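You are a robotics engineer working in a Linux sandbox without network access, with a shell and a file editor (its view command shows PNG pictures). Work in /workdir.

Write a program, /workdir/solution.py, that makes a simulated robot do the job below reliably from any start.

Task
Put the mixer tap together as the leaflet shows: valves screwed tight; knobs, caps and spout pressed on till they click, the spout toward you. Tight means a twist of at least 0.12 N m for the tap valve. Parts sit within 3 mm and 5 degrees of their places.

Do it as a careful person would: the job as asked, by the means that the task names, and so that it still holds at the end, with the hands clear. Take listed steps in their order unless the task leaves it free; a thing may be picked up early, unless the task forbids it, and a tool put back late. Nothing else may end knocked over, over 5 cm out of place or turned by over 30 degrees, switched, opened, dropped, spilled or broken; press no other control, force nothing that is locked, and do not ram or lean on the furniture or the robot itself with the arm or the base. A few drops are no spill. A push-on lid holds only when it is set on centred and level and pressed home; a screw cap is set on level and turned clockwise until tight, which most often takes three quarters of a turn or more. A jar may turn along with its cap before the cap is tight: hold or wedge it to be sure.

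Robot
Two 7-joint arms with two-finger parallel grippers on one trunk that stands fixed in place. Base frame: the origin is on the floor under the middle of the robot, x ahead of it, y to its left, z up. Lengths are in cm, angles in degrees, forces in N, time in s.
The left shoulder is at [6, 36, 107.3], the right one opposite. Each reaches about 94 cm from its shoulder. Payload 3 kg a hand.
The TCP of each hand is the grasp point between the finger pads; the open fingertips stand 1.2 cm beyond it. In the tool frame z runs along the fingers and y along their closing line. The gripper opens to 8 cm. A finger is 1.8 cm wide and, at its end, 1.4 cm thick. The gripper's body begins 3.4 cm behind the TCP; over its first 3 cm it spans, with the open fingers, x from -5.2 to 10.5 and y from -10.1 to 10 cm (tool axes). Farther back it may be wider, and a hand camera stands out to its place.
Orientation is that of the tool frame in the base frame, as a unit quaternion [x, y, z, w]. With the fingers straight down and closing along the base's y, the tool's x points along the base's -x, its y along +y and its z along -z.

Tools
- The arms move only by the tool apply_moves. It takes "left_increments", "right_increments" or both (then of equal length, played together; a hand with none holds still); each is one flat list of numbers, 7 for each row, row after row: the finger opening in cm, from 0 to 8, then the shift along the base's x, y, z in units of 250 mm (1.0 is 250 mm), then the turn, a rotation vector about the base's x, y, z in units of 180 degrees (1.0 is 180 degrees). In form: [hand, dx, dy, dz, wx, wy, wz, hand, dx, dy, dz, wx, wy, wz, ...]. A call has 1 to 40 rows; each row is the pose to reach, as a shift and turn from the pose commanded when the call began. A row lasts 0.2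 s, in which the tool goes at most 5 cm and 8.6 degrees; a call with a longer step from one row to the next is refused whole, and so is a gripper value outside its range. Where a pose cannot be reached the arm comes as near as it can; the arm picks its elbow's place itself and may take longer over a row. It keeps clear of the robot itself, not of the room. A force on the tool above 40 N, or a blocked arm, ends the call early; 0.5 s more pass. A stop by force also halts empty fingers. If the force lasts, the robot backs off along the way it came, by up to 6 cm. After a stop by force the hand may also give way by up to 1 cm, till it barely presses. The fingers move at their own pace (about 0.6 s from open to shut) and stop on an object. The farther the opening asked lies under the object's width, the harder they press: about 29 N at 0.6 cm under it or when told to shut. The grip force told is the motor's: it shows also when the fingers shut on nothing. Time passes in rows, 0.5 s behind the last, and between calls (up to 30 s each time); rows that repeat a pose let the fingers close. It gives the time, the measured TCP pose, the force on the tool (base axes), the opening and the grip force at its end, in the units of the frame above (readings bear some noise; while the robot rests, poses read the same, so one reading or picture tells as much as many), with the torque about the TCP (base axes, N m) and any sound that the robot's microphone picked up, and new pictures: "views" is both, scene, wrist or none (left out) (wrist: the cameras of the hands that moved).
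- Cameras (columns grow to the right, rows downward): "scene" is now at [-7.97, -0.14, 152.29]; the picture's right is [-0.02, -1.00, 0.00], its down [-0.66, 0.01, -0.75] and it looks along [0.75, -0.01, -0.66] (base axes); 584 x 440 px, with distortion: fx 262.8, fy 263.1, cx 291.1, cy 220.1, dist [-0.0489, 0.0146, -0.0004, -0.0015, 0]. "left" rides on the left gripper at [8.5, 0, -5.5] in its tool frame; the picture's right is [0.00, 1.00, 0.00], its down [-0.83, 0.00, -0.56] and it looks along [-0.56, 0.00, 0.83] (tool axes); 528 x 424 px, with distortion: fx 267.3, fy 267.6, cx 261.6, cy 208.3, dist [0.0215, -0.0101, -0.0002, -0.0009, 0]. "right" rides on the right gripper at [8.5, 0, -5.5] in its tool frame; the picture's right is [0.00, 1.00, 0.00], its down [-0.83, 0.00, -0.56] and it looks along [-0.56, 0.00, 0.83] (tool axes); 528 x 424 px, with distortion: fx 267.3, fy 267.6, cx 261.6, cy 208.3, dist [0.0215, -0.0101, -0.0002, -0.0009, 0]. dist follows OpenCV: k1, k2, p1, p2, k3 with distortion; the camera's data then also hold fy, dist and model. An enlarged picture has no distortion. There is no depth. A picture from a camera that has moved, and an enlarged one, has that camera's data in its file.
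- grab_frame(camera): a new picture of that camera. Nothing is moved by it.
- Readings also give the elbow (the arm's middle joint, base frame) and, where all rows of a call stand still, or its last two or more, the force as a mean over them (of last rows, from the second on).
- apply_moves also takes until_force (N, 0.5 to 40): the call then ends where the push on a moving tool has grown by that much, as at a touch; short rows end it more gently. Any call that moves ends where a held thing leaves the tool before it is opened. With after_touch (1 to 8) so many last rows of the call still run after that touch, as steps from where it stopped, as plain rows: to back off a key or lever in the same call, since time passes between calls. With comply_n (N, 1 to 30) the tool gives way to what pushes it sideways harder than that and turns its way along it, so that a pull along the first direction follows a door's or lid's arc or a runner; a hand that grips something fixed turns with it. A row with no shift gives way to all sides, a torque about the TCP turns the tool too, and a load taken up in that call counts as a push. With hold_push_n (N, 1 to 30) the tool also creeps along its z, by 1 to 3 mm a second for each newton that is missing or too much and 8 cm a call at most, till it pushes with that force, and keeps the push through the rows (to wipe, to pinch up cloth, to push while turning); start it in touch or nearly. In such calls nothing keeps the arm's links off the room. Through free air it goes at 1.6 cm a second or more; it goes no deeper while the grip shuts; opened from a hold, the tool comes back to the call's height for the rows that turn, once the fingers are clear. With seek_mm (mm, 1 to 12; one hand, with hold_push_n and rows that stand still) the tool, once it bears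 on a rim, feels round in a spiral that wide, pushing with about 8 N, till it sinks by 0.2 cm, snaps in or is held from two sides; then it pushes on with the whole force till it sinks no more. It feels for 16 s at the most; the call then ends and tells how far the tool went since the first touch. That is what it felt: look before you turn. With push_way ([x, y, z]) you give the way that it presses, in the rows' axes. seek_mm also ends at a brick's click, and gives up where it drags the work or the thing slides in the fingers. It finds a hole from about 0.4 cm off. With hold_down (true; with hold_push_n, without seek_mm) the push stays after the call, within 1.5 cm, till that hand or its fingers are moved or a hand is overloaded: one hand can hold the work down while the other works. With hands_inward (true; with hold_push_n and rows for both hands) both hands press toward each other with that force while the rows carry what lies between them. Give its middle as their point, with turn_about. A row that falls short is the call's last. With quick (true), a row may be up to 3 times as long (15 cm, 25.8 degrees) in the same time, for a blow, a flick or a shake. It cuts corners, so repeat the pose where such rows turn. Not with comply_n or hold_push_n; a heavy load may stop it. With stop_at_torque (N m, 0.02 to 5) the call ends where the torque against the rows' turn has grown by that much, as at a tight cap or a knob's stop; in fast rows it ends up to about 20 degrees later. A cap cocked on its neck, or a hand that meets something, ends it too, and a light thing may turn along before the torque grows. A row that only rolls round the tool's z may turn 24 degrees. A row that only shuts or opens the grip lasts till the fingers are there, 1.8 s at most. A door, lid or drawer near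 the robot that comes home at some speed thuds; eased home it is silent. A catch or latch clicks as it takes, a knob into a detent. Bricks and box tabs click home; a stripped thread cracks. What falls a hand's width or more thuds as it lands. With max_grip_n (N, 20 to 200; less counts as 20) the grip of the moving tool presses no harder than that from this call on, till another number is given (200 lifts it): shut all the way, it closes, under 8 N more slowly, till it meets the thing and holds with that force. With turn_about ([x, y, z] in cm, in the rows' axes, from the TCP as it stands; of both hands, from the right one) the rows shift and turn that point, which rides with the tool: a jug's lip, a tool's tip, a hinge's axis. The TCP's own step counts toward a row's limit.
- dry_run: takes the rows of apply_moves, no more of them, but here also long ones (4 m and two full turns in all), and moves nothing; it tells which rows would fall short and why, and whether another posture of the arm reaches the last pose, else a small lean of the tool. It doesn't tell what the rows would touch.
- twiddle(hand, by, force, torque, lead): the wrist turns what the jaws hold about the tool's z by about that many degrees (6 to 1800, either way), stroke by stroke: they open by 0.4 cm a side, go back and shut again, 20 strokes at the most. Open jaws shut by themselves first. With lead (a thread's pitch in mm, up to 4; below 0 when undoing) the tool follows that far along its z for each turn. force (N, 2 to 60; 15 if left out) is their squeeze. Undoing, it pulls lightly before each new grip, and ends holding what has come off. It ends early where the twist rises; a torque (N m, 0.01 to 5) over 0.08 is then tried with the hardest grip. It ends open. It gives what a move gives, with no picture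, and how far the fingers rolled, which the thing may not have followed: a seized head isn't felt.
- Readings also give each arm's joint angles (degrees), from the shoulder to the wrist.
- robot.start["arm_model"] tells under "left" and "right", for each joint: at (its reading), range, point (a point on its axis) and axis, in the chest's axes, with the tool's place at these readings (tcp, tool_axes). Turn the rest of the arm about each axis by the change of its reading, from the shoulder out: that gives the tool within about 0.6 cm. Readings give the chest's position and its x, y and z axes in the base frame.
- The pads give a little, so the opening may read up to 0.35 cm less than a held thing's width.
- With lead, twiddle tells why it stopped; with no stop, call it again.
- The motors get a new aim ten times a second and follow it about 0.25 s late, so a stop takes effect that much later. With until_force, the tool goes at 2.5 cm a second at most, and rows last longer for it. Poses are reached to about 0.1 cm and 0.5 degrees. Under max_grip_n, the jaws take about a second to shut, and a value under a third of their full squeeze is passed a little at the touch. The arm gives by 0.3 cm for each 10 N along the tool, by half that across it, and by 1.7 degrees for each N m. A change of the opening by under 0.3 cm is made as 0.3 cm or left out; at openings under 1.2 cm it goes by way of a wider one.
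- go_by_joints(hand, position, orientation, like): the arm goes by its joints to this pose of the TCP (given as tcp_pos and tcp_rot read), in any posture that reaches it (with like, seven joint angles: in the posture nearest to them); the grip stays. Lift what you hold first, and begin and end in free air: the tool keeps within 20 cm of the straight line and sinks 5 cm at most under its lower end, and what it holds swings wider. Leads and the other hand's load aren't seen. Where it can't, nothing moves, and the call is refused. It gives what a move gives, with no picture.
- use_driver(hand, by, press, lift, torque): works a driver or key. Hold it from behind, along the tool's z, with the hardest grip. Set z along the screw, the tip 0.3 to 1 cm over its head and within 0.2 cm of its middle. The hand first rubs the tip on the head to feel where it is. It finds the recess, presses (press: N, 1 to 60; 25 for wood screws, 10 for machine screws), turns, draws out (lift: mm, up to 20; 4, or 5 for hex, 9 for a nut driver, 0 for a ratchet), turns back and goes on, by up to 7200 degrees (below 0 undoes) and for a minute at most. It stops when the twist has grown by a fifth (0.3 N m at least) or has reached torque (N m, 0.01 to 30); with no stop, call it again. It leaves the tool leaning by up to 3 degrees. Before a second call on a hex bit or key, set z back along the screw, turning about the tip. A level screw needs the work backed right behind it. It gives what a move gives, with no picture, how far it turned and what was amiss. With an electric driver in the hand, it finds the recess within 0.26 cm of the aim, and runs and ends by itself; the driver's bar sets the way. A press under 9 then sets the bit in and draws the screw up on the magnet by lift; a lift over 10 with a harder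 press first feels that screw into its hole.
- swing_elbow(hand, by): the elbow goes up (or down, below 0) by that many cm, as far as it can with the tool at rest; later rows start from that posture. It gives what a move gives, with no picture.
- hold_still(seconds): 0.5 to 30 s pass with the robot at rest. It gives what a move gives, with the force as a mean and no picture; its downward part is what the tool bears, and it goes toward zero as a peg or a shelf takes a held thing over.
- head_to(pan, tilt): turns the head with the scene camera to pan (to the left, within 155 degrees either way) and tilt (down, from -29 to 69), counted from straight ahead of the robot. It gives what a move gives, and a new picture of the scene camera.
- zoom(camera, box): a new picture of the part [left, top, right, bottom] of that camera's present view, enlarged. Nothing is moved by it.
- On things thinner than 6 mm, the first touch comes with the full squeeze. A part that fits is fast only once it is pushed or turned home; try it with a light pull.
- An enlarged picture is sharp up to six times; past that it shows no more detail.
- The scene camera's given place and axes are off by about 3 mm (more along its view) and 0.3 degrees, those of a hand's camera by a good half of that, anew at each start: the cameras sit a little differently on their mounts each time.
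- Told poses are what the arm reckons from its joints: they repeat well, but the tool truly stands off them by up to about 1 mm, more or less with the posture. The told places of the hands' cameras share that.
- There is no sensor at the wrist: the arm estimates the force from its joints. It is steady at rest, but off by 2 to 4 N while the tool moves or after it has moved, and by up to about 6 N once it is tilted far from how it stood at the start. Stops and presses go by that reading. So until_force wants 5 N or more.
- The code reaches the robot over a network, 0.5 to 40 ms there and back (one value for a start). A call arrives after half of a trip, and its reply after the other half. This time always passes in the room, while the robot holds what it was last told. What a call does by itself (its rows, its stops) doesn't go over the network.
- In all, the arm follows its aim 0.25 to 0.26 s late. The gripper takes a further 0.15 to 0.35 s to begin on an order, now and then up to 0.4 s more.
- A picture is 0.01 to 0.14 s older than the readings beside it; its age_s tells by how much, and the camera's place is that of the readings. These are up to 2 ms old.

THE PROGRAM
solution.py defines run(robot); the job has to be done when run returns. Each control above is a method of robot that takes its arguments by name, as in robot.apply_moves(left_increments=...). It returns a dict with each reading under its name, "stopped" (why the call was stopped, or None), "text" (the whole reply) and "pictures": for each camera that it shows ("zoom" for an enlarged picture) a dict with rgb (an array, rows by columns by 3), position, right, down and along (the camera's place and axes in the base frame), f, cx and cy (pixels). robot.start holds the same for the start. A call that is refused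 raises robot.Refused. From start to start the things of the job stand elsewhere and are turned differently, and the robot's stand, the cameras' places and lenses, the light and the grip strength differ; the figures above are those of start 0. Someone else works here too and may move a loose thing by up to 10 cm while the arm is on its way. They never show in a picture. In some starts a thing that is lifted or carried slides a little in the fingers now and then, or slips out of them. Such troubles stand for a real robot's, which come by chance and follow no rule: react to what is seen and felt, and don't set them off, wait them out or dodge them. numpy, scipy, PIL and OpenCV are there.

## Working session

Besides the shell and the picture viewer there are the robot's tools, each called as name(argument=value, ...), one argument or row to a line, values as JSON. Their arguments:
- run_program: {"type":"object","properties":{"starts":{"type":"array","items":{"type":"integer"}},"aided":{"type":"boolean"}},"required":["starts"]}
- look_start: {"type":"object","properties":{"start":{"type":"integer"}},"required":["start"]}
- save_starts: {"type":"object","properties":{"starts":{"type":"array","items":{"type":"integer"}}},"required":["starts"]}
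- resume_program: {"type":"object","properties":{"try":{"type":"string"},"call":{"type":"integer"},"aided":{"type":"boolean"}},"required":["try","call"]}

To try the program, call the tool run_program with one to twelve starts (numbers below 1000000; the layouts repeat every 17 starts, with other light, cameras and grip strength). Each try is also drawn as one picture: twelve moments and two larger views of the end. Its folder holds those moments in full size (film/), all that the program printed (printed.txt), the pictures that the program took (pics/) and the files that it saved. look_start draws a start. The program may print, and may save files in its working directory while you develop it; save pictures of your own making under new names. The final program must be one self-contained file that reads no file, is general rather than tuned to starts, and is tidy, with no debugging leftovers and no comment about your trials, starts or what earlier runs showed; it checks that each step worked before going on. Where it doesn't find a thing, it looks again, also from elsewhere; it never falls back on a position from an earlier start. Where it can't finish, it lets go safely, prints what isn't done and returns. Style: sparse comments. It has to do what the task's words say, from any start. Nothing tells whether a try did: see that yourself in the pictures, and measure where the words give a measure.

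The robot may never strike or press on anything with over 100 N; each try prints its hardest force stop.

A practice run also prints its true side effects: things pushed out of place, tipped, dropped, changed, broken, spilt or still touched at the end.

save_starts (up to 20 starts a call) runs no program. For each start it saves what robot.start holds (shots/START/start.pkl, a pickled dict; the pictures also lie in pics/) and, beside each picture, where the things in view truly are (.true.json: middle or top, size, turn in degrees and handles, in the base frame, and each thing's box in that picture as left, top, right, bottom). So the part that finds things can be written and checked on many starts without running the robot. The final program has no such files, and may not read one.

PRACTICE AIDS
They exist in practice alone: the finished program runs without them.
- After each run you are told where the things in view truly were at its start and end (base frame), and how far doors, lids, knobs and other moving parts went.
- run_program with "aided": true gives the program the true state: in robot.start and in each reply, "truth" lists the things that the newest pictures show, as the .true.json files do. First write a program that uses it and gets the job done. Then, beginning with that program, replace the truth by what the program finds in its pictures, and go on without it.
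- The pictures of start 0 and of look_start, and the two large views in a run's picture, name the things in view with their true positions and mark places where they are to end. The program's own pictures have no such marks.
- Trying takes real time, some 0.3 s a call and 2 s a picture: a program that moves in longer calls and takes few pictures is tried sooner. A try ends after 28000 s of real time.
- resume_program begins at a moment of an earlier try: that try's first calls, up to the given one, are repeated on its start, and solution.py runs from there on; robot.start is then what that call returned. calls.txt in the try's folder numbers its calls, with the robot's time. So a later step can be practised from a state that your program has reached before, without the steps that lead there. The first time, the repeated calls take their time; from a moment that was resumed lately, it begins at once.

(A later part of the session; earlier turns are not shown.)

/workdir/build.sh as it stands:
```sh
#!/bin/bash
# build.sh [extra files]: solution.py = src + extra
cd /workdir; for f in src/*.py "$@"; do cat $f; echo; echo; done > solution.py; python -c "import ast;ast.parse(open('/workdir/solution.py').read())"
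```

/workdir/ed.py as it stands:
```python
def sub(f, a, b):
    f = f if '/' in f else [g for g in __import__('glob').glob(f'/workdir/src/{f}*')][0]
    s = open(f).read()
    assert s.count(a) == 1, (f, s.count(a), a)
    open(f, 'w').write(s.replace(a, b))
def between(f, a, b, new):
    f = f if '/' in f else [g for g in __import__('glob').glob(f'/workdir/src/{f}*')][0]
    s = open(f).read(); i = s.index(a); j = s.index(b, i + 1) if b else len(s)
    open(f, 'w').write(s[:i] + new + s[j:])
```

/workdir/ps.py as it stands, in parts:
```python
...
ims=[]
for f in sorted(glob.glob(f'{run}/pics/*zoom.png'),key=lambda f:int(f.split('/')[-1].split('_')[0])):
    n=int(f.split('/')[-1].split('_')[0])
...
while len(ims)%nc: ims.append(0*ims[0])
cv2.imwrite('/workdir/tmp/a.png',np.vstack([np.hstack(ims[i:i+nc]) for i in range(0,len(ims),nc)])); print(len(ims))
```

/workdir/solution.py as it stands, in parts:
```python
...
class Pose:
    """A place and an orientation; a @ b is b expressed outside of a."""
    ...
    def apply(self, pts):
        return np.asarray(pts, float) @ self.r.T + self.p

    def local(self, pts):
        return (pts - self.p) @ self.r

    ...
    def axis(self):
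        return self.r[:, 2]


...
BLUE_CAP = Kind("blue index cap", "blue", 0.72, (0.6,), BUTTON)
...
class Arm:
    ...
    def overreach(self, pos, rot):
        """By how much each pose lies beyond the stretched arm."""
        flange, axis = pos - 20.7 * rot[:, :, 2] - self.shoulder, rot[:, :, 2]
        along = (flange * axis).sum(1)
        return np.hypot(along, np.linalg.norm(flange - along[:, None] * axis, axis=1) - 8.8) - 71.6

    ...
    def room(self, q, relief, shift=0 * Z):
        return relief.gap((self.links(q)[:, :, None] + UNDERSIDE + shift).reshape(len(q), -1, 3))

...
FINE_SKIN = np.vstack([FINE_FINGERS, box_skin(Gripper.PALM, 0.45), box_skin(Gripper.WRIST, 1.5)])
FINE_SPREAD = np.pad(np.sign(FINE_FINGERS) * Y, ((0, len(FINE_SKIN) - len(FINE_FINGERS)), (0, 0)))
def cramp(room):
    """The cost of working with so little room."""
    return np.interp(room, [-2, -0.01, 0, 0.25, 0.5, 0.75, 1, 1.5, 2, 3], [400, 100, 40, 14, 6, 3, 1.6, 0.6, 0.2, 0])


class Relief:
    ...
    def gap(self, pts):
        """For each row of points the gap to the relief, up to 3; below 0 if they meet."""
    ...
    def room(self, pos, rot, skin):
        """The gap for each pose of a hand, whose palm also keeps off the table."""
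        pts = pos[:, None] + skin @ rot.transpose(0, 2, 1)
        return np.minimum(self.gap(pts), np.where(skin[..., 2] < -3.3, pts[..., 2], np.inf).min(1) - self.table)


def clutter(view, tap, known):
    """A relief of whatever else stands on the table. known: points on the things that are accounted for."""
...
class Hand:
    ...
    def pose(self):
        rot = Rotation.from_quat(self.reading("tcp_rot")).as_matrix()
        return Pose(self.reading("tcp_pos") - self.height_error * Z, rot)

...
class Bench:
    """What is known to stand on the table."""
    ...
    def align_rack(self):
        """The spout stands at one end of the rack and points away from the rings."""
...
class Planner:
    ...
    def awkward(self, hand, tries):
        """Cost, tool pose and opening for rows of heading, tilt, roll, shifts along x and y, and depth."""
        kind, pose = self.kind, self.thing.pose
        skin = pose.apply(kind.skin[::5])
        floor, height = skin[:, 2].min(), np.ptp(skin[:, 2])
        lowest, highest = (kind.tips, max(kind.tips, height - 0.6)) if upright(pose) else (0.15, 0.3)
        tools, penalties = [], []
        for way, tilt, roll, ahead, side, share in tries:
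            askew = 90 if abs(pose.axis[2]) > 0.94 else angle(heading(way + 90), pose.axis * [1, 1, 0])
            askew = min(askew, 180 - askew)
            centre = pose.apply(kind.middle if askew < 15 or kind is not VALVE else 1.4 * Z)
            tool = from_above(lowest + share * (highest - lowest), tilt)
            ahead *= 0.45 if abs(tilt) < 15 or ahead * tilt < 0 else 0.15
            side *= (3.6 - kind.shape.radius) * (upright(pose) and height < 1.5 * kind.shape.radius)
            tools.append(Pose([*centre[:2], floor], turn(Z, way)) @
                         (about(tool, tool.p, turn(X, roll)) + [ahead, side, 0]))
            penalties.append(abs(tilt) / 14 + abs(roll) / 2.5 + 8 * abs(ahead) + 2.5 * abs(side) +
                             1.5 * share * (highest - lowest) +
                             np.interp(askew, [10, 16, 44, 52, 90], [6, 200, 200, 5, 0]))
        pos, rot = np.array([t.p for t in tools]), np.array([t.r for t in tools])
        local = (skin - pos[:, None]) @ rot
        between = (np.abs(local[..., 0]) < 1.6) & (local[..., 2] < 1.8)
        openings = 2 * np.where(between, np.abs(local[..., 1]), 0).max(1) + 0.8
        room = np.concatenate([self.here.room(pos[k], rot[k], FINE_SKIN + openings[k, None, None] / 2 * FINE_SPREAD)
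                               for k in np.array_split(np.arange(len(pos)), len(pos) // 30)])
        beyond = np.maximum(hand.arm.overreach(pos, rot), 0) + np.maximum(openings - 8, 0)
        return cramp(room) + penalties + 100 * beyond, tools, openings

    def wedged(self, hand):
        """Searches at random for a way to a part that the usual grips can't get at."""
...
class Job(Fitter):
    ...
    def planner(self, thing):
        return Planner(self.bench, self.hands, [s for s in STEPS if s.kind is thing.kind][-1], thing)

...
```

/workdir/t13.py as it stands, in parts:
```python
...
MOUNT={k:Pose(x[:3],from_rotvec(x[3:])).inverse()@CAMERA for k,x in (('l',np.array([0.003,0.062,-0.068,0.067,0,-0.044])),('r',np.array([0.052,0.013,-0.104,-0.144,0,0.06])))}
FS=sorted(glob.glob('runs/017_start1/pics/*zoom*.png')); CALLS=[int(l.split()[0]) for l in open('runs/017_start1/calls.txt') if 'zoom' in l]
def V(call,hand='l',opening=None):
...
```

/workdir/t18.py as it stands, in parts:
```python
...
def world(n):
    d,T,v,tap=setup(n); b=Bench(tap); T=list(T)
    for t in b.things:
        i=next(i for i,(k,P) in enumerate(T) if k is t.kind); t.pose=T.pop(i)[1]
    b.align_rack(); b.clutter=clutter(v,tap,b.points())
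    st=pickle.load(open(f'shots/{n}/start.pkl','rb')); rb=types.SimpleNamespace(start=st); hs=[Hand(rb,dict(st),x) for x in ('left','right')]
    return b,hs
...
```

```bash
cd /workdir && sed -n 50,112p src/30_arm.py; cat t33.py; python - <<'E'
import pickle
st=pickle.load(open('shots/11/start.pkl','rb')); print(st['arm_model']['right']['range'])
E
grep -h "wedged" runs/*/notes.txt | wc -l; grep -B3 -A8 "aside blue" runs/*start{11,28,45,62}/notes.txt 2>/dev/null | grep -E "wedged|aside|down|grip|replan" | cut -c1-200 | head -40
```

```text
    def guess(self, pos, rot):
        wrist = pos - 20 * rot[:, :, 2] - self.shoulder
        q = np.tile([0.0, 20, 0, 95, 0, 65, 0], (len(pos), 1))
        q[:, 0] = np.degrees(np.arctan2(wrist[:, 1], wrist[:, 0])) * self.axes[0, 2]
        _, now, _, axes = self.forward(q)
        bent = spin(unit(np.cross(now[:, :, 2], rot[:, :, 2])),
                    np.arccos(np.clip((now[:, :, 2] * rot[:, :, 2]).sum(1), -1, 1))) @ now
        roll = np.degrees(np.arctan2((np.cross(bent[:, :, 0], rot[:, :, 0]) * rot[:, :, 2]).sum(1),
                                     (bent[:, :, 0] * rot[:, :, 0]).sum(1)))
        middle = (self.low[6] + self.high[6]) / 2
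        q[:, 6] = middle + wrap(roll * np.sign((axes[:, 6] * now[:, :, 2]).sum(1)) - middle)
        return q

    def solve(self, pos, rot, q=None):
        """Joint angles for each pose, and whether the pose is reached."""
        q = np.clip(self.guess(pos, rot) if q is None else q, self.low, self.high)
        for i in range(36):
            now, tool, points, axes = self.forward(q)
            miss = np.hstack([(pos - now) / 30,
                              Rotation.from_matrix(rot @ tool.transpose(0, 2, 1)).as_rotvec()])
            jac = np.concatenate([np.cross(axes, now[:, None] - points) / 30, axes], 2)
            free = np.ones_like(q)
            rest = np.radians(q) * [0, 0, -0.3, 0, -0.05, 0, 0] * (i < 24)
            for _ in range(2):
                j = jac * free[..., None]
                left = miss - np.einsum("nj,njk->nk", rest, j)
                gram = j.transpose(0, 2, 1) @ j + 1e-3 * np.eye(6)
                step = rest * free + (j @ np.linalg.solve(gram, left[..., None]))[..., 0]
                free = free * ~(((q <= self.low) & (step < 0)) | ((q >= self.high) & (step > 0)))
            step /= np.maximum(1, np.abs(step).max(1, keepdims=True) / 0.35)
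            q = np.clip(q + np.degrees(step), self.low, self.high)
        return q, np.abs(miss).max(1) < 0.002

    def overreach(self, pos, rot):
        """By how much each pose lies beyond the stretched arm."""
        flange, axis = pos - 20.7 * rot[:, :, 2] - self.shoulder, rot[:, :, 2]
        along = (flange * axis).sum(1)
        return np.hypot(along, np.linalg.norm(flange - along[:, None] * axis, axis=1) - 8.8) - 71.6

    def within_reach(self, pose, lowest):
        """The pose, lowered and drawn in as far as it takes to reach it."""
        spots = pose.p - np.outer(np.arange(0, max(pose.p[2] - lowest, 0) + 0.01, 0.5), Z)
        over = self.overreach(spots, np.tile(pose.r, (len(spots), 1, 1)))
        k = np.argmax(over <= max(over.min(), -1.5))
        return Pose(spots[k] - 1.2 * max(over[k], 0) * unit((pose.p - self.shoulder) * [1, 1, 0]), pose.r)

    def links(self, q):
        """Points along the middle of the wrist and the forearm, then in the housing on its inner side."""
        tcp, tool, points, axes = self.forward(q)
        elbow, wrist, flange = points[:, 3], points[:, 5], tcp - 20.7 * tool[:, :, 2]
        forearm = [wrist + s * (elbow - wrist) + out * self.inward * axes[:, 5]
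                   for s, out in ((0, 0), (0.2, 0), (0.4, 0), (0.7, 0), (0, 7), (0.2, 6), (0.4, 3))]
        return np.stack([flange, (flange + wrist) / 2] + forearm, 1)

    def room(self, q, relief, shift=0 * Z):
        return relief.gap((self.links(q)[:, :, None] + UNDERSIDE + shift).reshape(len(q), -1, 3))

    def roll_between(self, q0, q1):
        """The tool's roll, with its winding, on the way from one posture to another."""
        tools = self.forward(np.linspace(q0, q1, 9))[1]
        summed = sum(twist(a, b) for a, b in zip(tools, tools[1:]))
        return summed + wrap(twist(tools[0], tools[-1]) - summed)
from t18 import *
import solution
b,hs=world(11); j=Job.__new__(Job); j.bench=b; j.hands=hs
t=next(t for t in b.things if t.kind is BLUE_CAP); p0=t.pose
s=min((t for t in b.things if t.kind is SHROUD),key=lambda s:norm(s.pose.p-p0.p)); s.pose=Pose([56,-12,74])
print([ (h.arm.shoulder.round(1)) for h in hs])
rng=np.random.default_rng(0)
for i in range(10):
    t.pose=p0+rng.normal(size=3)*[.25,.15,0]*(i>0); t0=time.time()
    pl=j.planner(t); out=[]
    for h in hs:
        w=pl.wedged(h); T=w.tool
        out.append(f'{w.cost:.0f} room {pl.here.room(T.p[None],T.r[None],FINE_SKIN+w.grip.wide/2*FINE_SPREAD)[0]:.2f} over {h.arm.overreach(T.p[None],T.r[None])[0]:.2f} ax {T.axis.round(2)} y {T.r[:,1].round(2)} d {(T.p-t.pose.p).round(1)} w {w.grip.wide:.1f}')
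    print((t.pose.p-p0.p).round(2),' | '.join(out),round(time.time()-t0),flush=True)
[[-164.0, 164.0], [-99.0, 99.0], [-164.0, 164.0], [6.0, 174.0], [-164.0, 164.0], [-33.0, 179.0], [-209.0, 119.0]]
520
runs/031_start11/notes.txt-58 wedged left 123.519 [165.813  27.164   6.443  -0.268  -0.951   0.831] 7.456
runs/031_start11/notes.txt-59 wedged right 41.609 [208.162  28.678  -9.103   1.      0.795   0.943] 6.647
runs/031_start11/notes.txt:60 aside blue index cap 54.341
runs/031_start11/notes.txt-67 replan -0.12 0.125
runs/031_start11/notes.txt-68 wedged left 127.458 [162.096  30.216   1.531   0.019  -1.      0.659] 7.935
runs/031_start11/notes.txt-69 wedged right 38.455 [174.353  20.894  -8.827  -0.072   0.899   0.98 ] 7.065
runs/031_start11/notes.txt:70 aside blue index cap 51.82
runs/031_start11/notes.txt-72 down [ 0.021 -0.026 -0.079] 0.125 [ 0.2 -1.1 -0.8]
runs/031_start11/notes.txt-73 grip 0.0 2.6 28.3
runs/031_start11/notes.txt-75 wedged left 126.385 [170.424  28.643   8.822  -0.405  -0.998   1.   ] 7.55
runs/031_start11/notes.txt-76 wedged right 37.737 [187.335  24.908  -9.38    0.335   0.783   0.782] 6.541
runs/031_start11/notes.txt:77 aside blue index cap 51.191
runs/031_start11/notes.txt-79 replan 0.0 0.125
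runs/031_start11/notes.txt-80 wedged left 140.946 [166.071  31.676   7.918  -0.016  -1.      0.926] 7.589
runs/031_start11/notes.txt-81 wedged right 21.688 [186.85   26.083  -6.8     1.      1.      0.545] 7.683
runs/031_start11/notes.txt:82 aside blue index cap 35.243
runs/031_start11/notes.txt-84 down [ 0.053 -0.028 -0.038] 0.375 [-0.5 -1.4 -0.7]
runs/031_start11/notes.txt-85 grip 0.0 2.6 28.2
runs/031_start11/notes.txt-87 wedged left 142.379 [161.467  33.545   3.152  -0.065  -1.      1.   ] 7.856
runs/031_start11/notes.txt-88 wedged right 21.601 [189.733  26.061  -3.391   0.009   0.729   0.652] 6.609
runs/031_start11/notes.txt:89 aside blue index cap 35.156
runs/035_start11/notes.txt-48 wedged left 73.842 [155.915  30.143   5.398   0.384  -1.      0.937] 7.737
runs/035_start11/notes.txt-49 wedged right 38.551 [204.145  27.903  -5.688   0.832   0.909   0.589] 7.344
runs/035_start11/notes.txt:50 aside blue index cap 51.682
runs/035_start11/notes.txt-56 down [ 0.013 -0.032  0.028] 0.125 [-1.   0.3 -0.4] False
runs/035_start11/notes.txt-57 grip 2.43 2.6 38.0
runs/047_start45/notes.txt-45 wedged left 75.363 [153.927  30.433   0.912   0.369  -0.934   0.55 ] 7.644
runs/047_start45/notes.txt-46 wedged right 50.357 [204.588  30.633  -2.937   0.462   0.966   0.726] 7.721
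runs/047_start45/notes.txt:47 aside blue index cap 63.764
runs/047_start45/notes.txt-53 down [-0.014 -0.034 -0.011] -0.046 [-2.2 -1.4  1. ] False
runs/047_start45/notes.txt-54 grip 2.45 2.6 34.3
runs/050_start62/notes.txt-55 wedged left 122.631 [158.903  29.923   7.818   0.261  -1.      0.614] 7.625
runs/050_start62/notes.txt-56 wedged right 50.133 [203.561  28.555  -5.154   0.131   0.883   0.01 ] 7.264
runs/050_start62/notes.txt:57 aside blue index cap 63.571
runs/050_start62/notes.txt-63 replan -0.081 0.0
runs/050_start62/notes.txt-64 wedged left 82.013 [153.957  29.794   2.214   0.998  -0.995   0.522] 7.873
runs/050_start62/notes.txt-65 wedged right 49.529 [203.111  30.09   -5.057   0.057   0.869   0.928] 7.172
runs/050_start62/notes.txt:66 aside blue index cap 63.397
runs/050_start62/notes.txt-68 down [-0.018 -0.06  -0.093] 0.0 [3.  0.  0.8] False
runs/050_start62/notes.txt-69 grip 2.47 2.6 39.5
```

```bash
cd /workdir && python - <<'E'
from ed import *
sub('70','''        return cramp(room) + penalties + 100 * beyond, tools, openings
''','''        grazing = 50 - 200 * room
        return np.where(room < 0, grazing, cramp(room)) + penalties + 100 * beyond, tools, openings
''')
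E
./build.sh; cat > t34.py <<'E'
from t18 import *
import solution
solution.note=lambda *a,**k:None
b,hs=world(11); j=Job.__new__(Job); j.hands=hs
d=pickle.load(open('runs/056_start113/bench1.pkl','rb'))
b=j.bench=Bench(Pose(*d['tap'])); b.clutter.heights=d['clutter'].astype(np.float32)
for t,p in zip(b.things,d['things']): t.pose=Pose(*p)
b.align_rack()
t=next(t for t in b.things if t.kind is BLUE_CAP); p0=t.pose
rng=np.random.default_rng(0)
for i in range(12):
    t.pose=p0+rng.normal(size=3)*[.25,.2,0]*(i>0); t0=time.time()
    pl=j.planner(t); out=[]
    for h in hs:
        w=pl.wedged(h); T=w.tool
        out.append(f'{w.cost:.0f} room {pl.here.room(T.p[None],T.r[None],FINE_SKIN+w.grip.wide/2*FINE_SPREAD)[0]:.2f} over {h.arm.overreach(T.p[None],T.r[None])[0]:.2f} ax {T.axis.round(2)} y {T.r[:,1].round(2)} d {(T.p-t.pose.p).round(1)} w {w.grip.wide:.1f}')
    print((t.pose.p-p0.p).round(2),' | '.join(out),round(time.time()-t0),flush=True)
    if i==0:
        pts=T.apply(FINE_SKIN+w.grip.wide/2*FINE_SPREAD); g=pl.here.gap(pts[:,None]); k=np.flatnonzero(g<=0.125)
        print(np.c_[pts[k],T.local(pts[k]),g[k]].round(2)[::max(1,len(k)//15)])
E
timeout 500 python t34.py
```

```text
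[0. 0. 0.] 82 room -0.08 over 0.00 ax [ 0.45 -0.27 -0.85] y [-0.4  -0.91  0.07] d [0.9 2.1 2.3] w 7.8 | 55 room 0.00 over -0.95 ax [ 0.44  0.26 -0.86] y [ 0.4  -0.92 -0.07] d [ 0.8 -2.   2.3] w 7.5 5
[[ 78.63   4.24  79.68  -2.   -10.2   -4.2    0.  ]
 [ 78.81   4.35  79.34  -2.   -10.2   -3.8    0.12]
 [ 78.8    3.84  79.65  -2.    -9.76  -4.2    0.12]
 [ 76.34   3.24  82.53  -2.7  -10.4   -7.92   0.12]
 [ 76.52   3.35  82.17  -2.7  -10.4   -7.5    0.  ]
 [ 76.71   3.46  81.82  -2.7  -10.4   -7.08   0.  ]
 [ 76.89   3.57  81.46  -2.7  -10.4   -6.67   0.  ]
 [ 77.08   3.68  81.1   -2.7  -10.4   -6.25   0.12]
 [ 77.26   3.78  80.74  -2.7  -10.4   -5.83   0.12]
 [ 76.52   3.27  83.12  -2.25 -10.4   -8.33   0.12]
 [ 76.7    3.38  82.76  -2.25 -10.4   -7.92   0.12]
 [ 76.89   3.49  82.4   -2.25 -10.4   -7.5    0.12]
 [ 77.07   3.6   82.04  -2.25 -10.4   -7.08   0.12]
 [ 77.26   3.7   81.69  -2.25 -10.4   -6.67   0.12]
 [ 79.55  -4.5   77.2   -5.2   -1.65  -3.95   0.12]
 [ 79.71  -4.88  77.17  -5.2   -1.24  -3.95   0.12]
 [ 79.87  -5.25  77.14  -5.2   -0.82  -3.95   0.12]
 [ 80.04  -5.63  77.11  -5.2   -0.41  -3.95   0.12]
 [ 80.2   -6.01  77.08  -5.2    0.    -3.95   0.  ]
 [ 80.36  -6.39  77.05  -5.2    0.41  -3.95   0.  ]
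 [ 80.53  -6.76  77.02  -5.2    0.83  -3.95   0.12]
 [ 93.21  -2.13  85.04  10.5    1.    -4.     0.12]
 [ 93.36  -2.5   85.01  10.5    1.4   -4.     0.  ]]
[ 0.03 -0.11  0.  ] 82 room -0.07 over -0.01 ax [ 0.45 -0.26 -0.85] y [-0.38 -0.92  0.08] d [0.8 2.2 2.2] w 7.8 | 54 room 0.00 over -0.87 ax [ 0.45  0.25 -0.86] y [ 0.41 -0.91 -0.05] d [ 0.9 -2.   2.3] w 7.7 5
[0.33 0.19 0.  ] 83 room -0.08 over -0.07 ax [ 0.47 -0.23 -0.85] y [-0.34 -0.94  0.07] d [0.6 2.1 2.3] w 7.7 | 76 room -0.05 over -0.98 ax [ 0.47  0.19 -0.86] y [ 0.17 -0.98 -0.13] d [ 0.3 -1.9  2.3] w 6.9 5
[-0.32 -0.12  0.  ] 82 room -0.07 over -0.02 ax [ 0.41 -0.32 -0.86] y [-0.4  -0.91  0.15] d [0.8 1.9 2.3] w 7.2 | 54 room 0.00 over -0.90 ax [ 0.41  0.26 -0.87] y [ 0.39 -0.91 -0.09] d [ 0.8 -1.9  2.3] w 7.3 5
[-0.58 -0.04  0.  ] 80 room -0.05 over -0.00 ax [ 0.39 -0.35 -0.85] y [-0.46 -0.87  0.16] d [1.1 2.  2.3] w 7.5 | 43 room 0.12 over -1.19 ax [ 0.41  0.29 -0.87] y [ 0.37 -0.92 -0.14] d [ 0.9 -2.1  2.3] w 7.6 5
[-0.18 -0.11  0.  ] 81 room -0.06 over -0.02 ax [ 0.43 -0.31 -0.85] y [-0.4  -0.91  0.13] d [0.9 2.1 2.3] w 7.6 | 55 room 0.00 over -0.91 ax [ 0.44  0.25 -0.86] y [ 0.39 -0.92 -0.07] d [ 0.9 -2.   2.3] w 7.6 5
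[0.1  0.21 0.  ] 83 room -0.08 over -0.01 ax [ 0.46 -0.28 -0.85] y [-0.42 -0.91  0.07] d [0.9 2.1 2.2] w 7.8 | 74 room -0.04 over -0.90 ax [ 0.46  0.26 -0.85] y [ 0.38 -0.92 -0.08] d [ 0.9 -2.1  2.3] w 7.8 5
[ 0.34 -0.13  0.  ] 88 room -0.10 over -0.04 ax [ 0.48 -0.2  -0.85] y [-0.25 -0.96  0.08] d [0.5 2.2 2.3] w 7.6 | 56 room 0.00 over -1.19 ax [ 0.47  0.19 -0.86] y [ 0.19 -0.98 -0.11] d [ 0.3 -2.2  2.3] w 7.6 5
[0.23 0.02 0.  ] 83 room -0.08 over 0.00 ax [ 0.48 -0.24 -0.85] y [-0.36 -0.93  0.06] d [0.8 2.  2.3] w 7.6 | 75 room -0.04 over -0.65 ax [ 0.41  0.09 -0.91] y [-0.07 -0.99 -0.13] d [-0.1 -2.3  2.3] w 7.6 6
[-0.23 -0.09  0.  ] 81 room -0.07 over -0.00 ax [ 0.44 -0.31 -0.84] y [-0.46 -0.88  0.09] d [1.1 2.  2.3] w 7.7 | 55 room 0.00 over -0.88 ax [ 0.41  0.29 -0.87] y [ 0.4  -0.91 -0.11] d [ 0.7 -1.9  2.2] w 7.1 7
[-0.25 -0.04  0.  ] 80 room -0.07 over -0.03 ax [ 0.45 -0.27 -0.85] y [-0.45 -0.89  0.05] d [1.  1.8 2.3] w 7.4 | 55 room 0.00 over -1.01 ax [ 0.43  0.26 -0.86] y [ 0.37 -0.92 -0.1 ] d [ 0.8 -2.1  2.3] w 7.6 6
[0.14 0.04 0.  ] 80 room -0.06 over -0.00 ax [ 0.45 -0.25 -0.86] y [-0.37 -0.93  0.07] d [0.7 2.2 2.3] w 7.8 | 73 room -0.03 over -0.95 ax [ 0.45  0.27 -0.85] y [ 0.37 -0.92 -0.09] d [ 0.7 -2.1  2.3] w 7.5 6
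```

```bash
cd /workdir && python mkfinal.py && cp final.py solution.py && rm -rf tmp/src_057 && cp -r src tmp/src_057 && wc -l solution.py
```

```text
undefined: []
never used: ['run']
attrs never read: []
unused in edges {'eye', 'spacing'}
long: []
2626 lines; suspicious: []
2625 solution.py
```

run_program(
  starts=[114,115,116,117,118,130],
)

```text
start 114: the program ran to its end; ended at 1247 s after 495 calls; force stops 0; side effects: none; picture: runs/057_start114/film.png
truly, at the start (base frame, cm): valve seal middle [68.9, -17.1, 76.4], turned -170.0 degrees; valve seal middle [73.8, -16.3, 76.4], turned -170.0 degrees; spout ring middle [78.8, -15.4, 76.4], turned -170.0 degrees; spout collar middle [65.4, 32.1, 74.6], turned -110.0 degrees; flow insert middle [88.7, 7.0, 74.8], turned -94.0 degrees; washer jumper middle [69.7, 43.5, 75.4], turned 65.0 degrees; valve shroud middle [59.7, 20.8, 76.1], turned -26.0 degrees; washer jumper middle [62.2, -7.3, 75.4], turned 80.0 degrees; valve shroud middle [82.0, -2.6, 76.1], turned 132.0 degrees; tap valve middle [84.5, 45.7, 75.1], turned 159.0 degrees; tap knob middle [84.6, 30.1, 75.5], turned 123.0 degrees; red index cap middle [68.4, 19.3, 74.8], turned -49.0 degrees; tap valve middle [63.1, 9.1, 75.1], turned -84.0 degrees; tap knob middle [75.1, 37.4, 75.5], turned -105.0 degrees; blue index cap middle [64.6, -0.2, 74.8], turned 69.0 degrees; swan-neck spout middle [87.9, -13.9, 83.1], turned 100.0 degrees
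truly, at the end (base frame, cm): valve seal middle [76.0, 22.6, 81.6], turned -136.0 degrees; valve seal middle [76.0, 7.4, 81.6], turned -141.0 degrees; spout ring middle [76.0, 15.0, 84.0], turned -133.0 degrees; spout collar middle [76.0, 14.9, 80.2], turned -110.0 degrees; flow insert middle [76.0, 15.0, 80.6], turned -109.0 degrees; washer jumper middle [76.0, 7.4, 81.6], turned 21.0 degrees; valve shroud middle [76.0, 22.5, 81.7], turned -26.0 degrees; washer jumper middle [76.0, 22.5, 81.6], turned 116.0 degrees; valve shroud middle [76.0, 7.4, 81.7], turned -153.0 degrees; tap valve middle [76.0, 7.4, 83.3], turned -167.0 degrees; tap knob middle [76.0, 7.4, 85.5], turned 64.0 degrees; red index cap middle [76.0, 22.6, 87.3], turned -64.0 degrees; tap valve middle [76.0, 22.6, 83.3], turned -147.0 degrees; tap knob middle [76.0, 22.6, 85.6], turned -121.0 degrees; blue index cap middle [76.0, 7.4, 87.4], turned 84.0 degrees; swan-neck spout middle [71.7, 15.0, 90.0], turned -90.0 degrees
Trying again: the jaws didn't close on the washer jumper.
Trying again: the washer jumper is no longer where it was.
The tap is assembled.

start 115: the program ran to its end; ended at 1072 s after 439 calls; force stops 0; side effects: none; picture: runs/057_start115/film.png
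truly, at the start (base frame, cm): valve seal middle [40.9, -1.3, 76.4], turned 144.0 degrees; valve seal middle [45.0, -4.2, 76.4], turned 144.0 degrees; spout ring middle [49.0, -7.2, 76.4], turned 144.0 degrees; spout collar middle [69.8, 8.3, 74.6], turned 13.0 degrees; flow insert middle [59.8, 29.3, 74.8], turned 2.0 degrees; washer jumper middle [58.1, 34.1, 75.4], turned -43.0 degrees; valve shroud middle [87.8, 37.6, 76.1], turned 90.0 degrees; washer jumper middle [48.0, 12.8, 75.4], turned 58.0 degrees; valve shroud middle [52.3, 4.2, 76.1], turned 88.0 degrees; tap valve middle [51.1, 23.8, 75.1], turned -144.0 degrees; tap knob middle [78.1, 36.7, 75.5], turned -50.0 degrees; red index cap middle [70.5, 33.6, 74.8], turned -28.0 degrees; tap valve middle [43.4, 21.3, 75.1], turned -15.0 degrees; tap knob middle [74.7, 48.9, 75.5], turned 62.0 degrees; blue index cap middle [77.8, 20.1, 74.8], turned 82.0 degrees; swan-neck spout middle [56.5, -12.6, 83.1], turned 54.0 degrees
truly, at the end (base frame, cm): spout ring middle [64.4, 20.5, 84.0], turned -180.0 degrees; spout collar middle [64.3, 20.5, 80.2], turned 28.0 degrees; flow insert middle [64.4, 20.5, 80.6], turned 2.0 degrees; washer jumper middle [69.8, 25.9, 81.6], turned -44.0 degrees; valve shroud middle [58.9, 15.1, 81.7], turned 78.0 degrees; washer jumper middle [58.9, 15.1, 81.6], turned 58.0 degrees; valve shroud middle [69.8, 25.9, 81.7], turned 118.0 degrees; tap valve middle [59.0, 15.1, 83.3], turned 135.0 degrees; tap knob middle [59.0, 15.1, 85.5], turned -49.0 degrees; red index cap middle [69.7, 25.9, 87.3], turned -45.0 degrees; tap valve middle [69.7, 25.9, 83.3], turned -105.0 degrees; tap knob middle [69.7, 25.9, 85.5], turned 33.0 degrees; blue index cap middle [59.0, 15.1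, 87.3], turned 82.0 degrees; swan-neck spout middle [61.3, 23.6, 90.0], turned -135.0 degrees; leaflet middle [70.8, -58.1, 87.3], turned 45.0 degrees
The tap is assembled.

start 116: the program ran to its end; ended at 1040 s after 430 calls; force stops 0; side effects: none; picture: runs/057_start116/film.png
truly, at the start (base frame, cm): valve seal middle [37.3, 5.2, 76.4], turned 135.0 degrees; valve seal middle [40.8, 1.6, 76.4], turned 135.0 degrees; spout ring middle [44.3, -1.9, 76.4], turned 135.0 degrees; spout collar middle [63.5, 6.2, 74.6], turned 52.0 degrees; flow insert middle [42.4, 17.4, 74.8], turned 10.0 degrees; washer jumper middle [51.7, 20.1, 75.4], turned 12.0 degrees; valve shroud middle [77.7, 14.7, 76.1], turned 175.0 degrees; washer jumper middle [49.7, 5.1, 75.4], turned -134.0 degrees; valve shroud middle [36.5, 15.1, 76.1], turned -57.0 degrees; tap valve middle [84.3, 36.7, 75.1], turned 63.0 degrees; tap knob middle [78.7, 30.9, 75.5], turned 159.0 degrees; red index cap middle [65.4, 43.0, 74.8], turned 136.0 degrees; tap valve middle [55.2, 26.0, 75.1], turned -173.0 degrees; tap knob middle [62.2, 35.2, 75.5], turned 30.0 degrees; blue index cap middle [69.3, 9.7, 74.8], turned 37.0 degrees; swan-neck spout middle [50.9, -8.5, 83.1], turned 45.0 degrees
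truly, at the end (base frame, cm): spout ring middle [64.4, 20.5, 84.0], turned 165.0 degrees; spout collar middle [64.4, 20.5, 80.2], turned 126.0 degrees; washer jumper middle [58.9, 15.1, 81.6], turned 12.0 degrees; valve shroud middle [58.9, 15.1, 81.7], turned 130.0 degrees; washer jumper middle [69.7, 25.8, 81.6], turned -119.0 degrees; valve shroud middle [69.8, 25.9, 81.7], turned 3.0 degrees; tap valve middle [59.0, 15.1, 83.3], turned 107.0 degrees; tap knob middle [59.0, 15.1, 85.6], turned 144.0 degrees; red index cap middle [69.7, 25.9, 87.3], turned 122.0 degrees; tap valve middle [69.7, 25.9, 83.3], turned -75.0 degrees; tap knob middle [69.7, 25.9, 85.5], turned 0.0 degrees; blue index cap middle [59.0, 15.1, 87.3], turned 29.0 degrees; swan-neck spout middle [61.2, 23.5, 90.0], turned -133.0 degrees; leaflet middle [70.8, -58.1, 87.3], turned 45.0 degrees
The tap is assembled.

start 117: the program ran to its end; ended at 1154 s after 468 calls; force stops 0; side effects: none; picture: runs/057_start117/film.png
truly, at the start (base frame, cm): valve seal middle [50.9, -8.8, 76.4], turned 141.0 degrees; valve seal middle [54.8, -11.9, 76.4], turned 141.0 degrees; spout ring middle [58.7, -15.0, 76.4], turned 141.0 degrees; spout collar middle [51.6, 5.8, 74.6], turned 63.0 degrees; flow insert middle [67.2, 35.8, 74.8], turned 70.0 degrees; washer jumper middle [58.3, -1.3, 75.4], turned 50.0 degrees; valve shroud middle [59.8, 22.6, 76.1], turned 55.0 degrees; washer jumper middle [88.8, 11.9, 75.4], turned 131.0 degrees; valve shroud middle [69.3, -4.1, 76.1], turned 108.0 degrees; tap valve middle [73.7, 3.9, 75.1], turned 40.0 degrees; tap knob middle [74.7, 36.9, 75.5], turned 157.0 degrees; red index cap middle [82.0, 29.0, 74.8], turned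 -17.0 degrees; tap valve middle [61.6, 13.4, 75.1], turned -21.0 degrees; tap knob middle [70.0, 27.5, 75.5], turned 57.0 degrees; blue index cap middle [46.7, 1.9, 74.8], turned 76.0 degrees; swan-neck spout middle [65.9, -20.8, 83.1], turned 51.0 degrees
truly, at the end (base frame, cm): spout ring middle [71.4, 13.5, 84.0], turned 165.0 degrees; spout collar middle [71.4, 13.4, 80.2], turned 78.0 degrees; flow insert middle [71.4, 13.5, 80.6], turned 55.0 degrees; washer jumper middle [76.8, 18.8, 81.6], turned 80.0 degrees; valve shroud middle [76.7, 18.8, 81.7], turned 56.0 degrees; washer jumper middle [66.0, 8.0, 81.6], turned 131.0 degrees; valve shroud middle [66.0, 8.0, 81.7], turned 102.0 degrees; tap valve middle [66.0, 8.1, 83.3], turned -75.0 degrees; tap knob middle [76.8, 18.8, 85.6], turned 141.0 degrees; red index cap middle [76.8, 18.8, 87.3], turned -18.0 degrees; tap valve middle [76.8, 18.8, 83.3], turned -88.0 degrees; tap knob middle [66.0, 8.1, 85.5], turned -3.0 degrees; blue index cap middle [66.0, 8.1, 87.3], turned 91.0 degrees; swan-neck spout middle [68.3, 16.4, 90.0], turned -134.0 degrees
Trying again: the left forearm hangs too low.
Trying again: the valve shroud is no longer where it was.
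The tap is assembled.

start 118: the program ran to its end; ended at 1262 s after 486 calls; force stops 0; side effects: none; picture: runs/057_start118/film.png
truly, at the start (base frame, cm): valve seal middle [73.1, -21.0, 76.4], turned -169.0 degrees; valve seal middle [78.0, -20.0, 76.4], turned -169.0 degrees; spout ring middle [82.9, -19.1, 76.4], turned -169.0 degrees; spout collar middle [60.8, 2.3, 74.6], turned 179.0 degrees; flow insert middle [79.8, 27.8, 74.8], turned -4.0 degrees; washer jumper middle [81.3, -5.3, 75.4], turned 134.0 degrees; valve shroud middle [62.0, 24.2, 76.1], turned -14.0 degrees; washer jumper middle [58.4, -16.0, 75.4], turned -104.0 degrees; valve shroud middle [86.9, 16.7, 76.1], turned -65.0 degrees; tap valve middle [70.9, 41.5, 75.1], turned -124.0 degrees; tap knob middle [79.5, 36.9, 75.5], turned -81.0 degrees; red index cap middle [60.7, 36.6, 74.8], turned 81.0 degrees; tap valve middle [63.3, -9.2, 75.1], turned 125.0 degrees; tap knob middle [72.3, 27.9, 75.5], turned -4.0 degrees; blue index cap middle [58.4, -3.8, 74.8], turned 96.0 degrees; swan-neck spout middle [92.1, -17.3, 83.1], turned 101.0 degrees
truly, at the end (base frame, cm): valve seal middle [76.0, 17.6, 81.6], turned -146.0 degrees; spout ring middle [76.0, 10.0, 84.0], turned -118.0 degrees; spout collar middle [76.0, 10.0, 80.2], turned -166.0 degrees; flow insert middle [76.0, 10.0, 80.6], turned -4.0 degrees; washer jumper middle [76.0, 2.3, 81.6], turned 136.0 degrees; valve shroud middle [76.0, 17.6, 81.7], turned -14.0 degrees; valve shroud middle [75.9, 2.4, 81.7], turned -82.0 degrees; tap valve middle [76.0, 2.4, 83.3], turned -105.0 degrees; tap knob middle [76.0, 2.4, 85.5], turned -95.0 degrees; red index cap middle [76.0, 17.6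, 87.4], turned 64.0 degrees; tap valve middle [76.0, 17.6, 83.3], turned -75.0 degrees; tap knob middle [76.0, 17.6, 85.5], turned -19.0 degrees; blue index cap middle [76.0, 2.4, 87.3], turned 111.0 degrees; swan-neck spout middle [71.7, 10.0, 90.0], turned -90.0 degrees; hob knob middle [61.2, 60.2, 75.2], turned -110.0 degrees; igniter button cap middle [61.0, 70.6, 75.6], turned 180.0 degrees
Trying again: the valve shroud slipped out of the hand.
The tap is assembled.

start 130: the program ran to its end; ended at 1192 s after 478 calls; force stops 0; side effects: none; picture: runs/057_start130/film.png
truly, at the start (base frame, cm): valve seal middle [62.0, -24.4, 76.4], turned -171.0 degrees; valve seal middle [67.0, -23.6, 76.4], turned -171.0 degrees; spout ring middle [71.9, -22.9, 76.4], turned -171.0 degrees; spout collar middle [61.6, -7.5, 74.6], turned -95.0 degrees; flow insert middle [68.4, -10.4, 74.8], turned -55.0 degrees; washer jumper middle [62.8, 15.6, 75.4], turned 13.0 degrees; valve shroud middle [87.8, 20.1, 76.1], turned 152.0 degrees; washer jumper middle [67.4, 8.6, 75.4], turned 75.0 degrees; valve shroud middle [83.0, 5.4, 76.1], turned -69.0 degrees; tap valve middle [61.8, 32.4, 75.1], turned -79.0 degrees; tap knob middle [78.6, 24.6, 75.5], turned -176.0 degrees; red index cap middle [63.5, 20.2, 74.8], turned 68.0 degrees; tap valve middle [61.6, 4.4, 75.1], turned -38.0 degrees; tap knob middle [71.8, 35.1, 75.5], turned -140.0 degrees; blue index cap middle [85.3, -1.4, 74.8], turned -44.0 degrees; swan-neck spout middle [81.1, -21.5, 83.1], turned 99.0 degrees
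truly, at the end (base frame, cm): spout ring middle [76.0, 5.0, 84.0], turned -150.0 degrees; spout collar middle [76.0, 5.0, 80.2], turned -79.0 degrees; flow insert middle [76.0, 5.0, 80.6], turned -38.0 degrees; washer jumper middle [76.0, 12.6, 81.6], turned 28.0 degrees; valve shroud middle [76.0, -2.6, 81.7], turned -163.0 degrees; washer jumper middle [75.9, -2.6, 81.6], turned 60.0 degrees; valve shroud middle [76.1, 12.6, 81.7], turned -91.0 degrees; tap valve middle [76.0, -2.6, 83.3], turned 105.0 degrees; tap knob middle [76.0, 12.6, 85.5], turned -162.0 degrees; red index cap middle [76.0, 12.6, 87.3], turned 69.0 degrees; tap valve middle [76.0, 12.6, 83.3], turned -88.0 degrees; tap knob middle [76.0, -2.6, 85.5], turned -171.0 degrees; blue index cap middle [76.0, -2.6, 87.3], turned 26.0 degrees; swan-neck spout middle [71.7, 5.0, 90.0], turned -90.0 degrees; igniter button cap middle [61.0, 65.6, 75.6], turned 180.0 degrees; hob knob middle [61.2, 55.2, 75.2], turned -110.0 degrees
The tap is assembled.
```

```bash
cd /workdir && cat > vf.py <<'E'
import sys,glob,cv2,numpy as np,re
# vf.py RUN: per start, the post as seen just before each valve and the spout go on, and the end view
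rows=[]
for run in sorted(glob.glob(f'/workdir/runs/{sys.argv[1]}_*')):
    calls=[l.split() for l in open(run+'/calls.txt')]
    pics=sorted(glob.glob(run+'/pics/*zoom.png'),key=lambda f:int(f.split('/')[-1].split('_')[0]))
    zooms=[int(c[0]) for c in calls if c[3]=='zoom']
    off=len(zooms)-len(pics)
    tw=[int(c[0]) for c in calls if c[3]=='twiddle']
    tw=[t for i,t in enumerate(tw) if i==0 or t-tw[i-1]>8]
    sel=[]
    for t in tw[:2]+[zooms[-1]]:
        k=max(i for i,z in enumerate(zooms) if z<t)-off; sel.append(pics[k])
    sel.append(pics[-1])
    ims=[cv2.resize(cv2.imread(f),(264,212),interpolation=cv2.INTER_AREA) for f in sel]
    fs=sorted(glob.glob(run+'/film/*.png'))
    for f in fs[-2:]:
        im=cv2.imread(f); ims.append(cv2.resize(im,(280,212),interpolation=cv2.INTER_AREA))
    row=np.hstack(ims); cv2.putText(row,run.split('start')[-1],(3,16),0,.6,(0,255,255),2); rows.append(row); print(run,len(tw),off,[f.split('/')[-1] for f in fs[-2:]])
cv2.imwrite('/workdir/tmp/a.png',np.vstack(rows))
E
python vf.py 057
```

```text
/workdir/runs/057_start114 2 0 ['10_1184s.png', '11_1247s.png']
/workdir/runs/057_start115 2 0 ['10_903s.png', '11_1072s.png']
/workdir/runs/057_start116 2 0 ['10_864s.png', '11_1040s.png']
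/workdir/runs/057_start117 2 0 ['10_958s.png', '11_1154s.png']
/workdir/runs/057_start118 2 0 ['10_1195s.png', '11_1262s.png']
/workdir/runs/057_start130 2 0 ['10_979s.png', '11_1192s.png']
```

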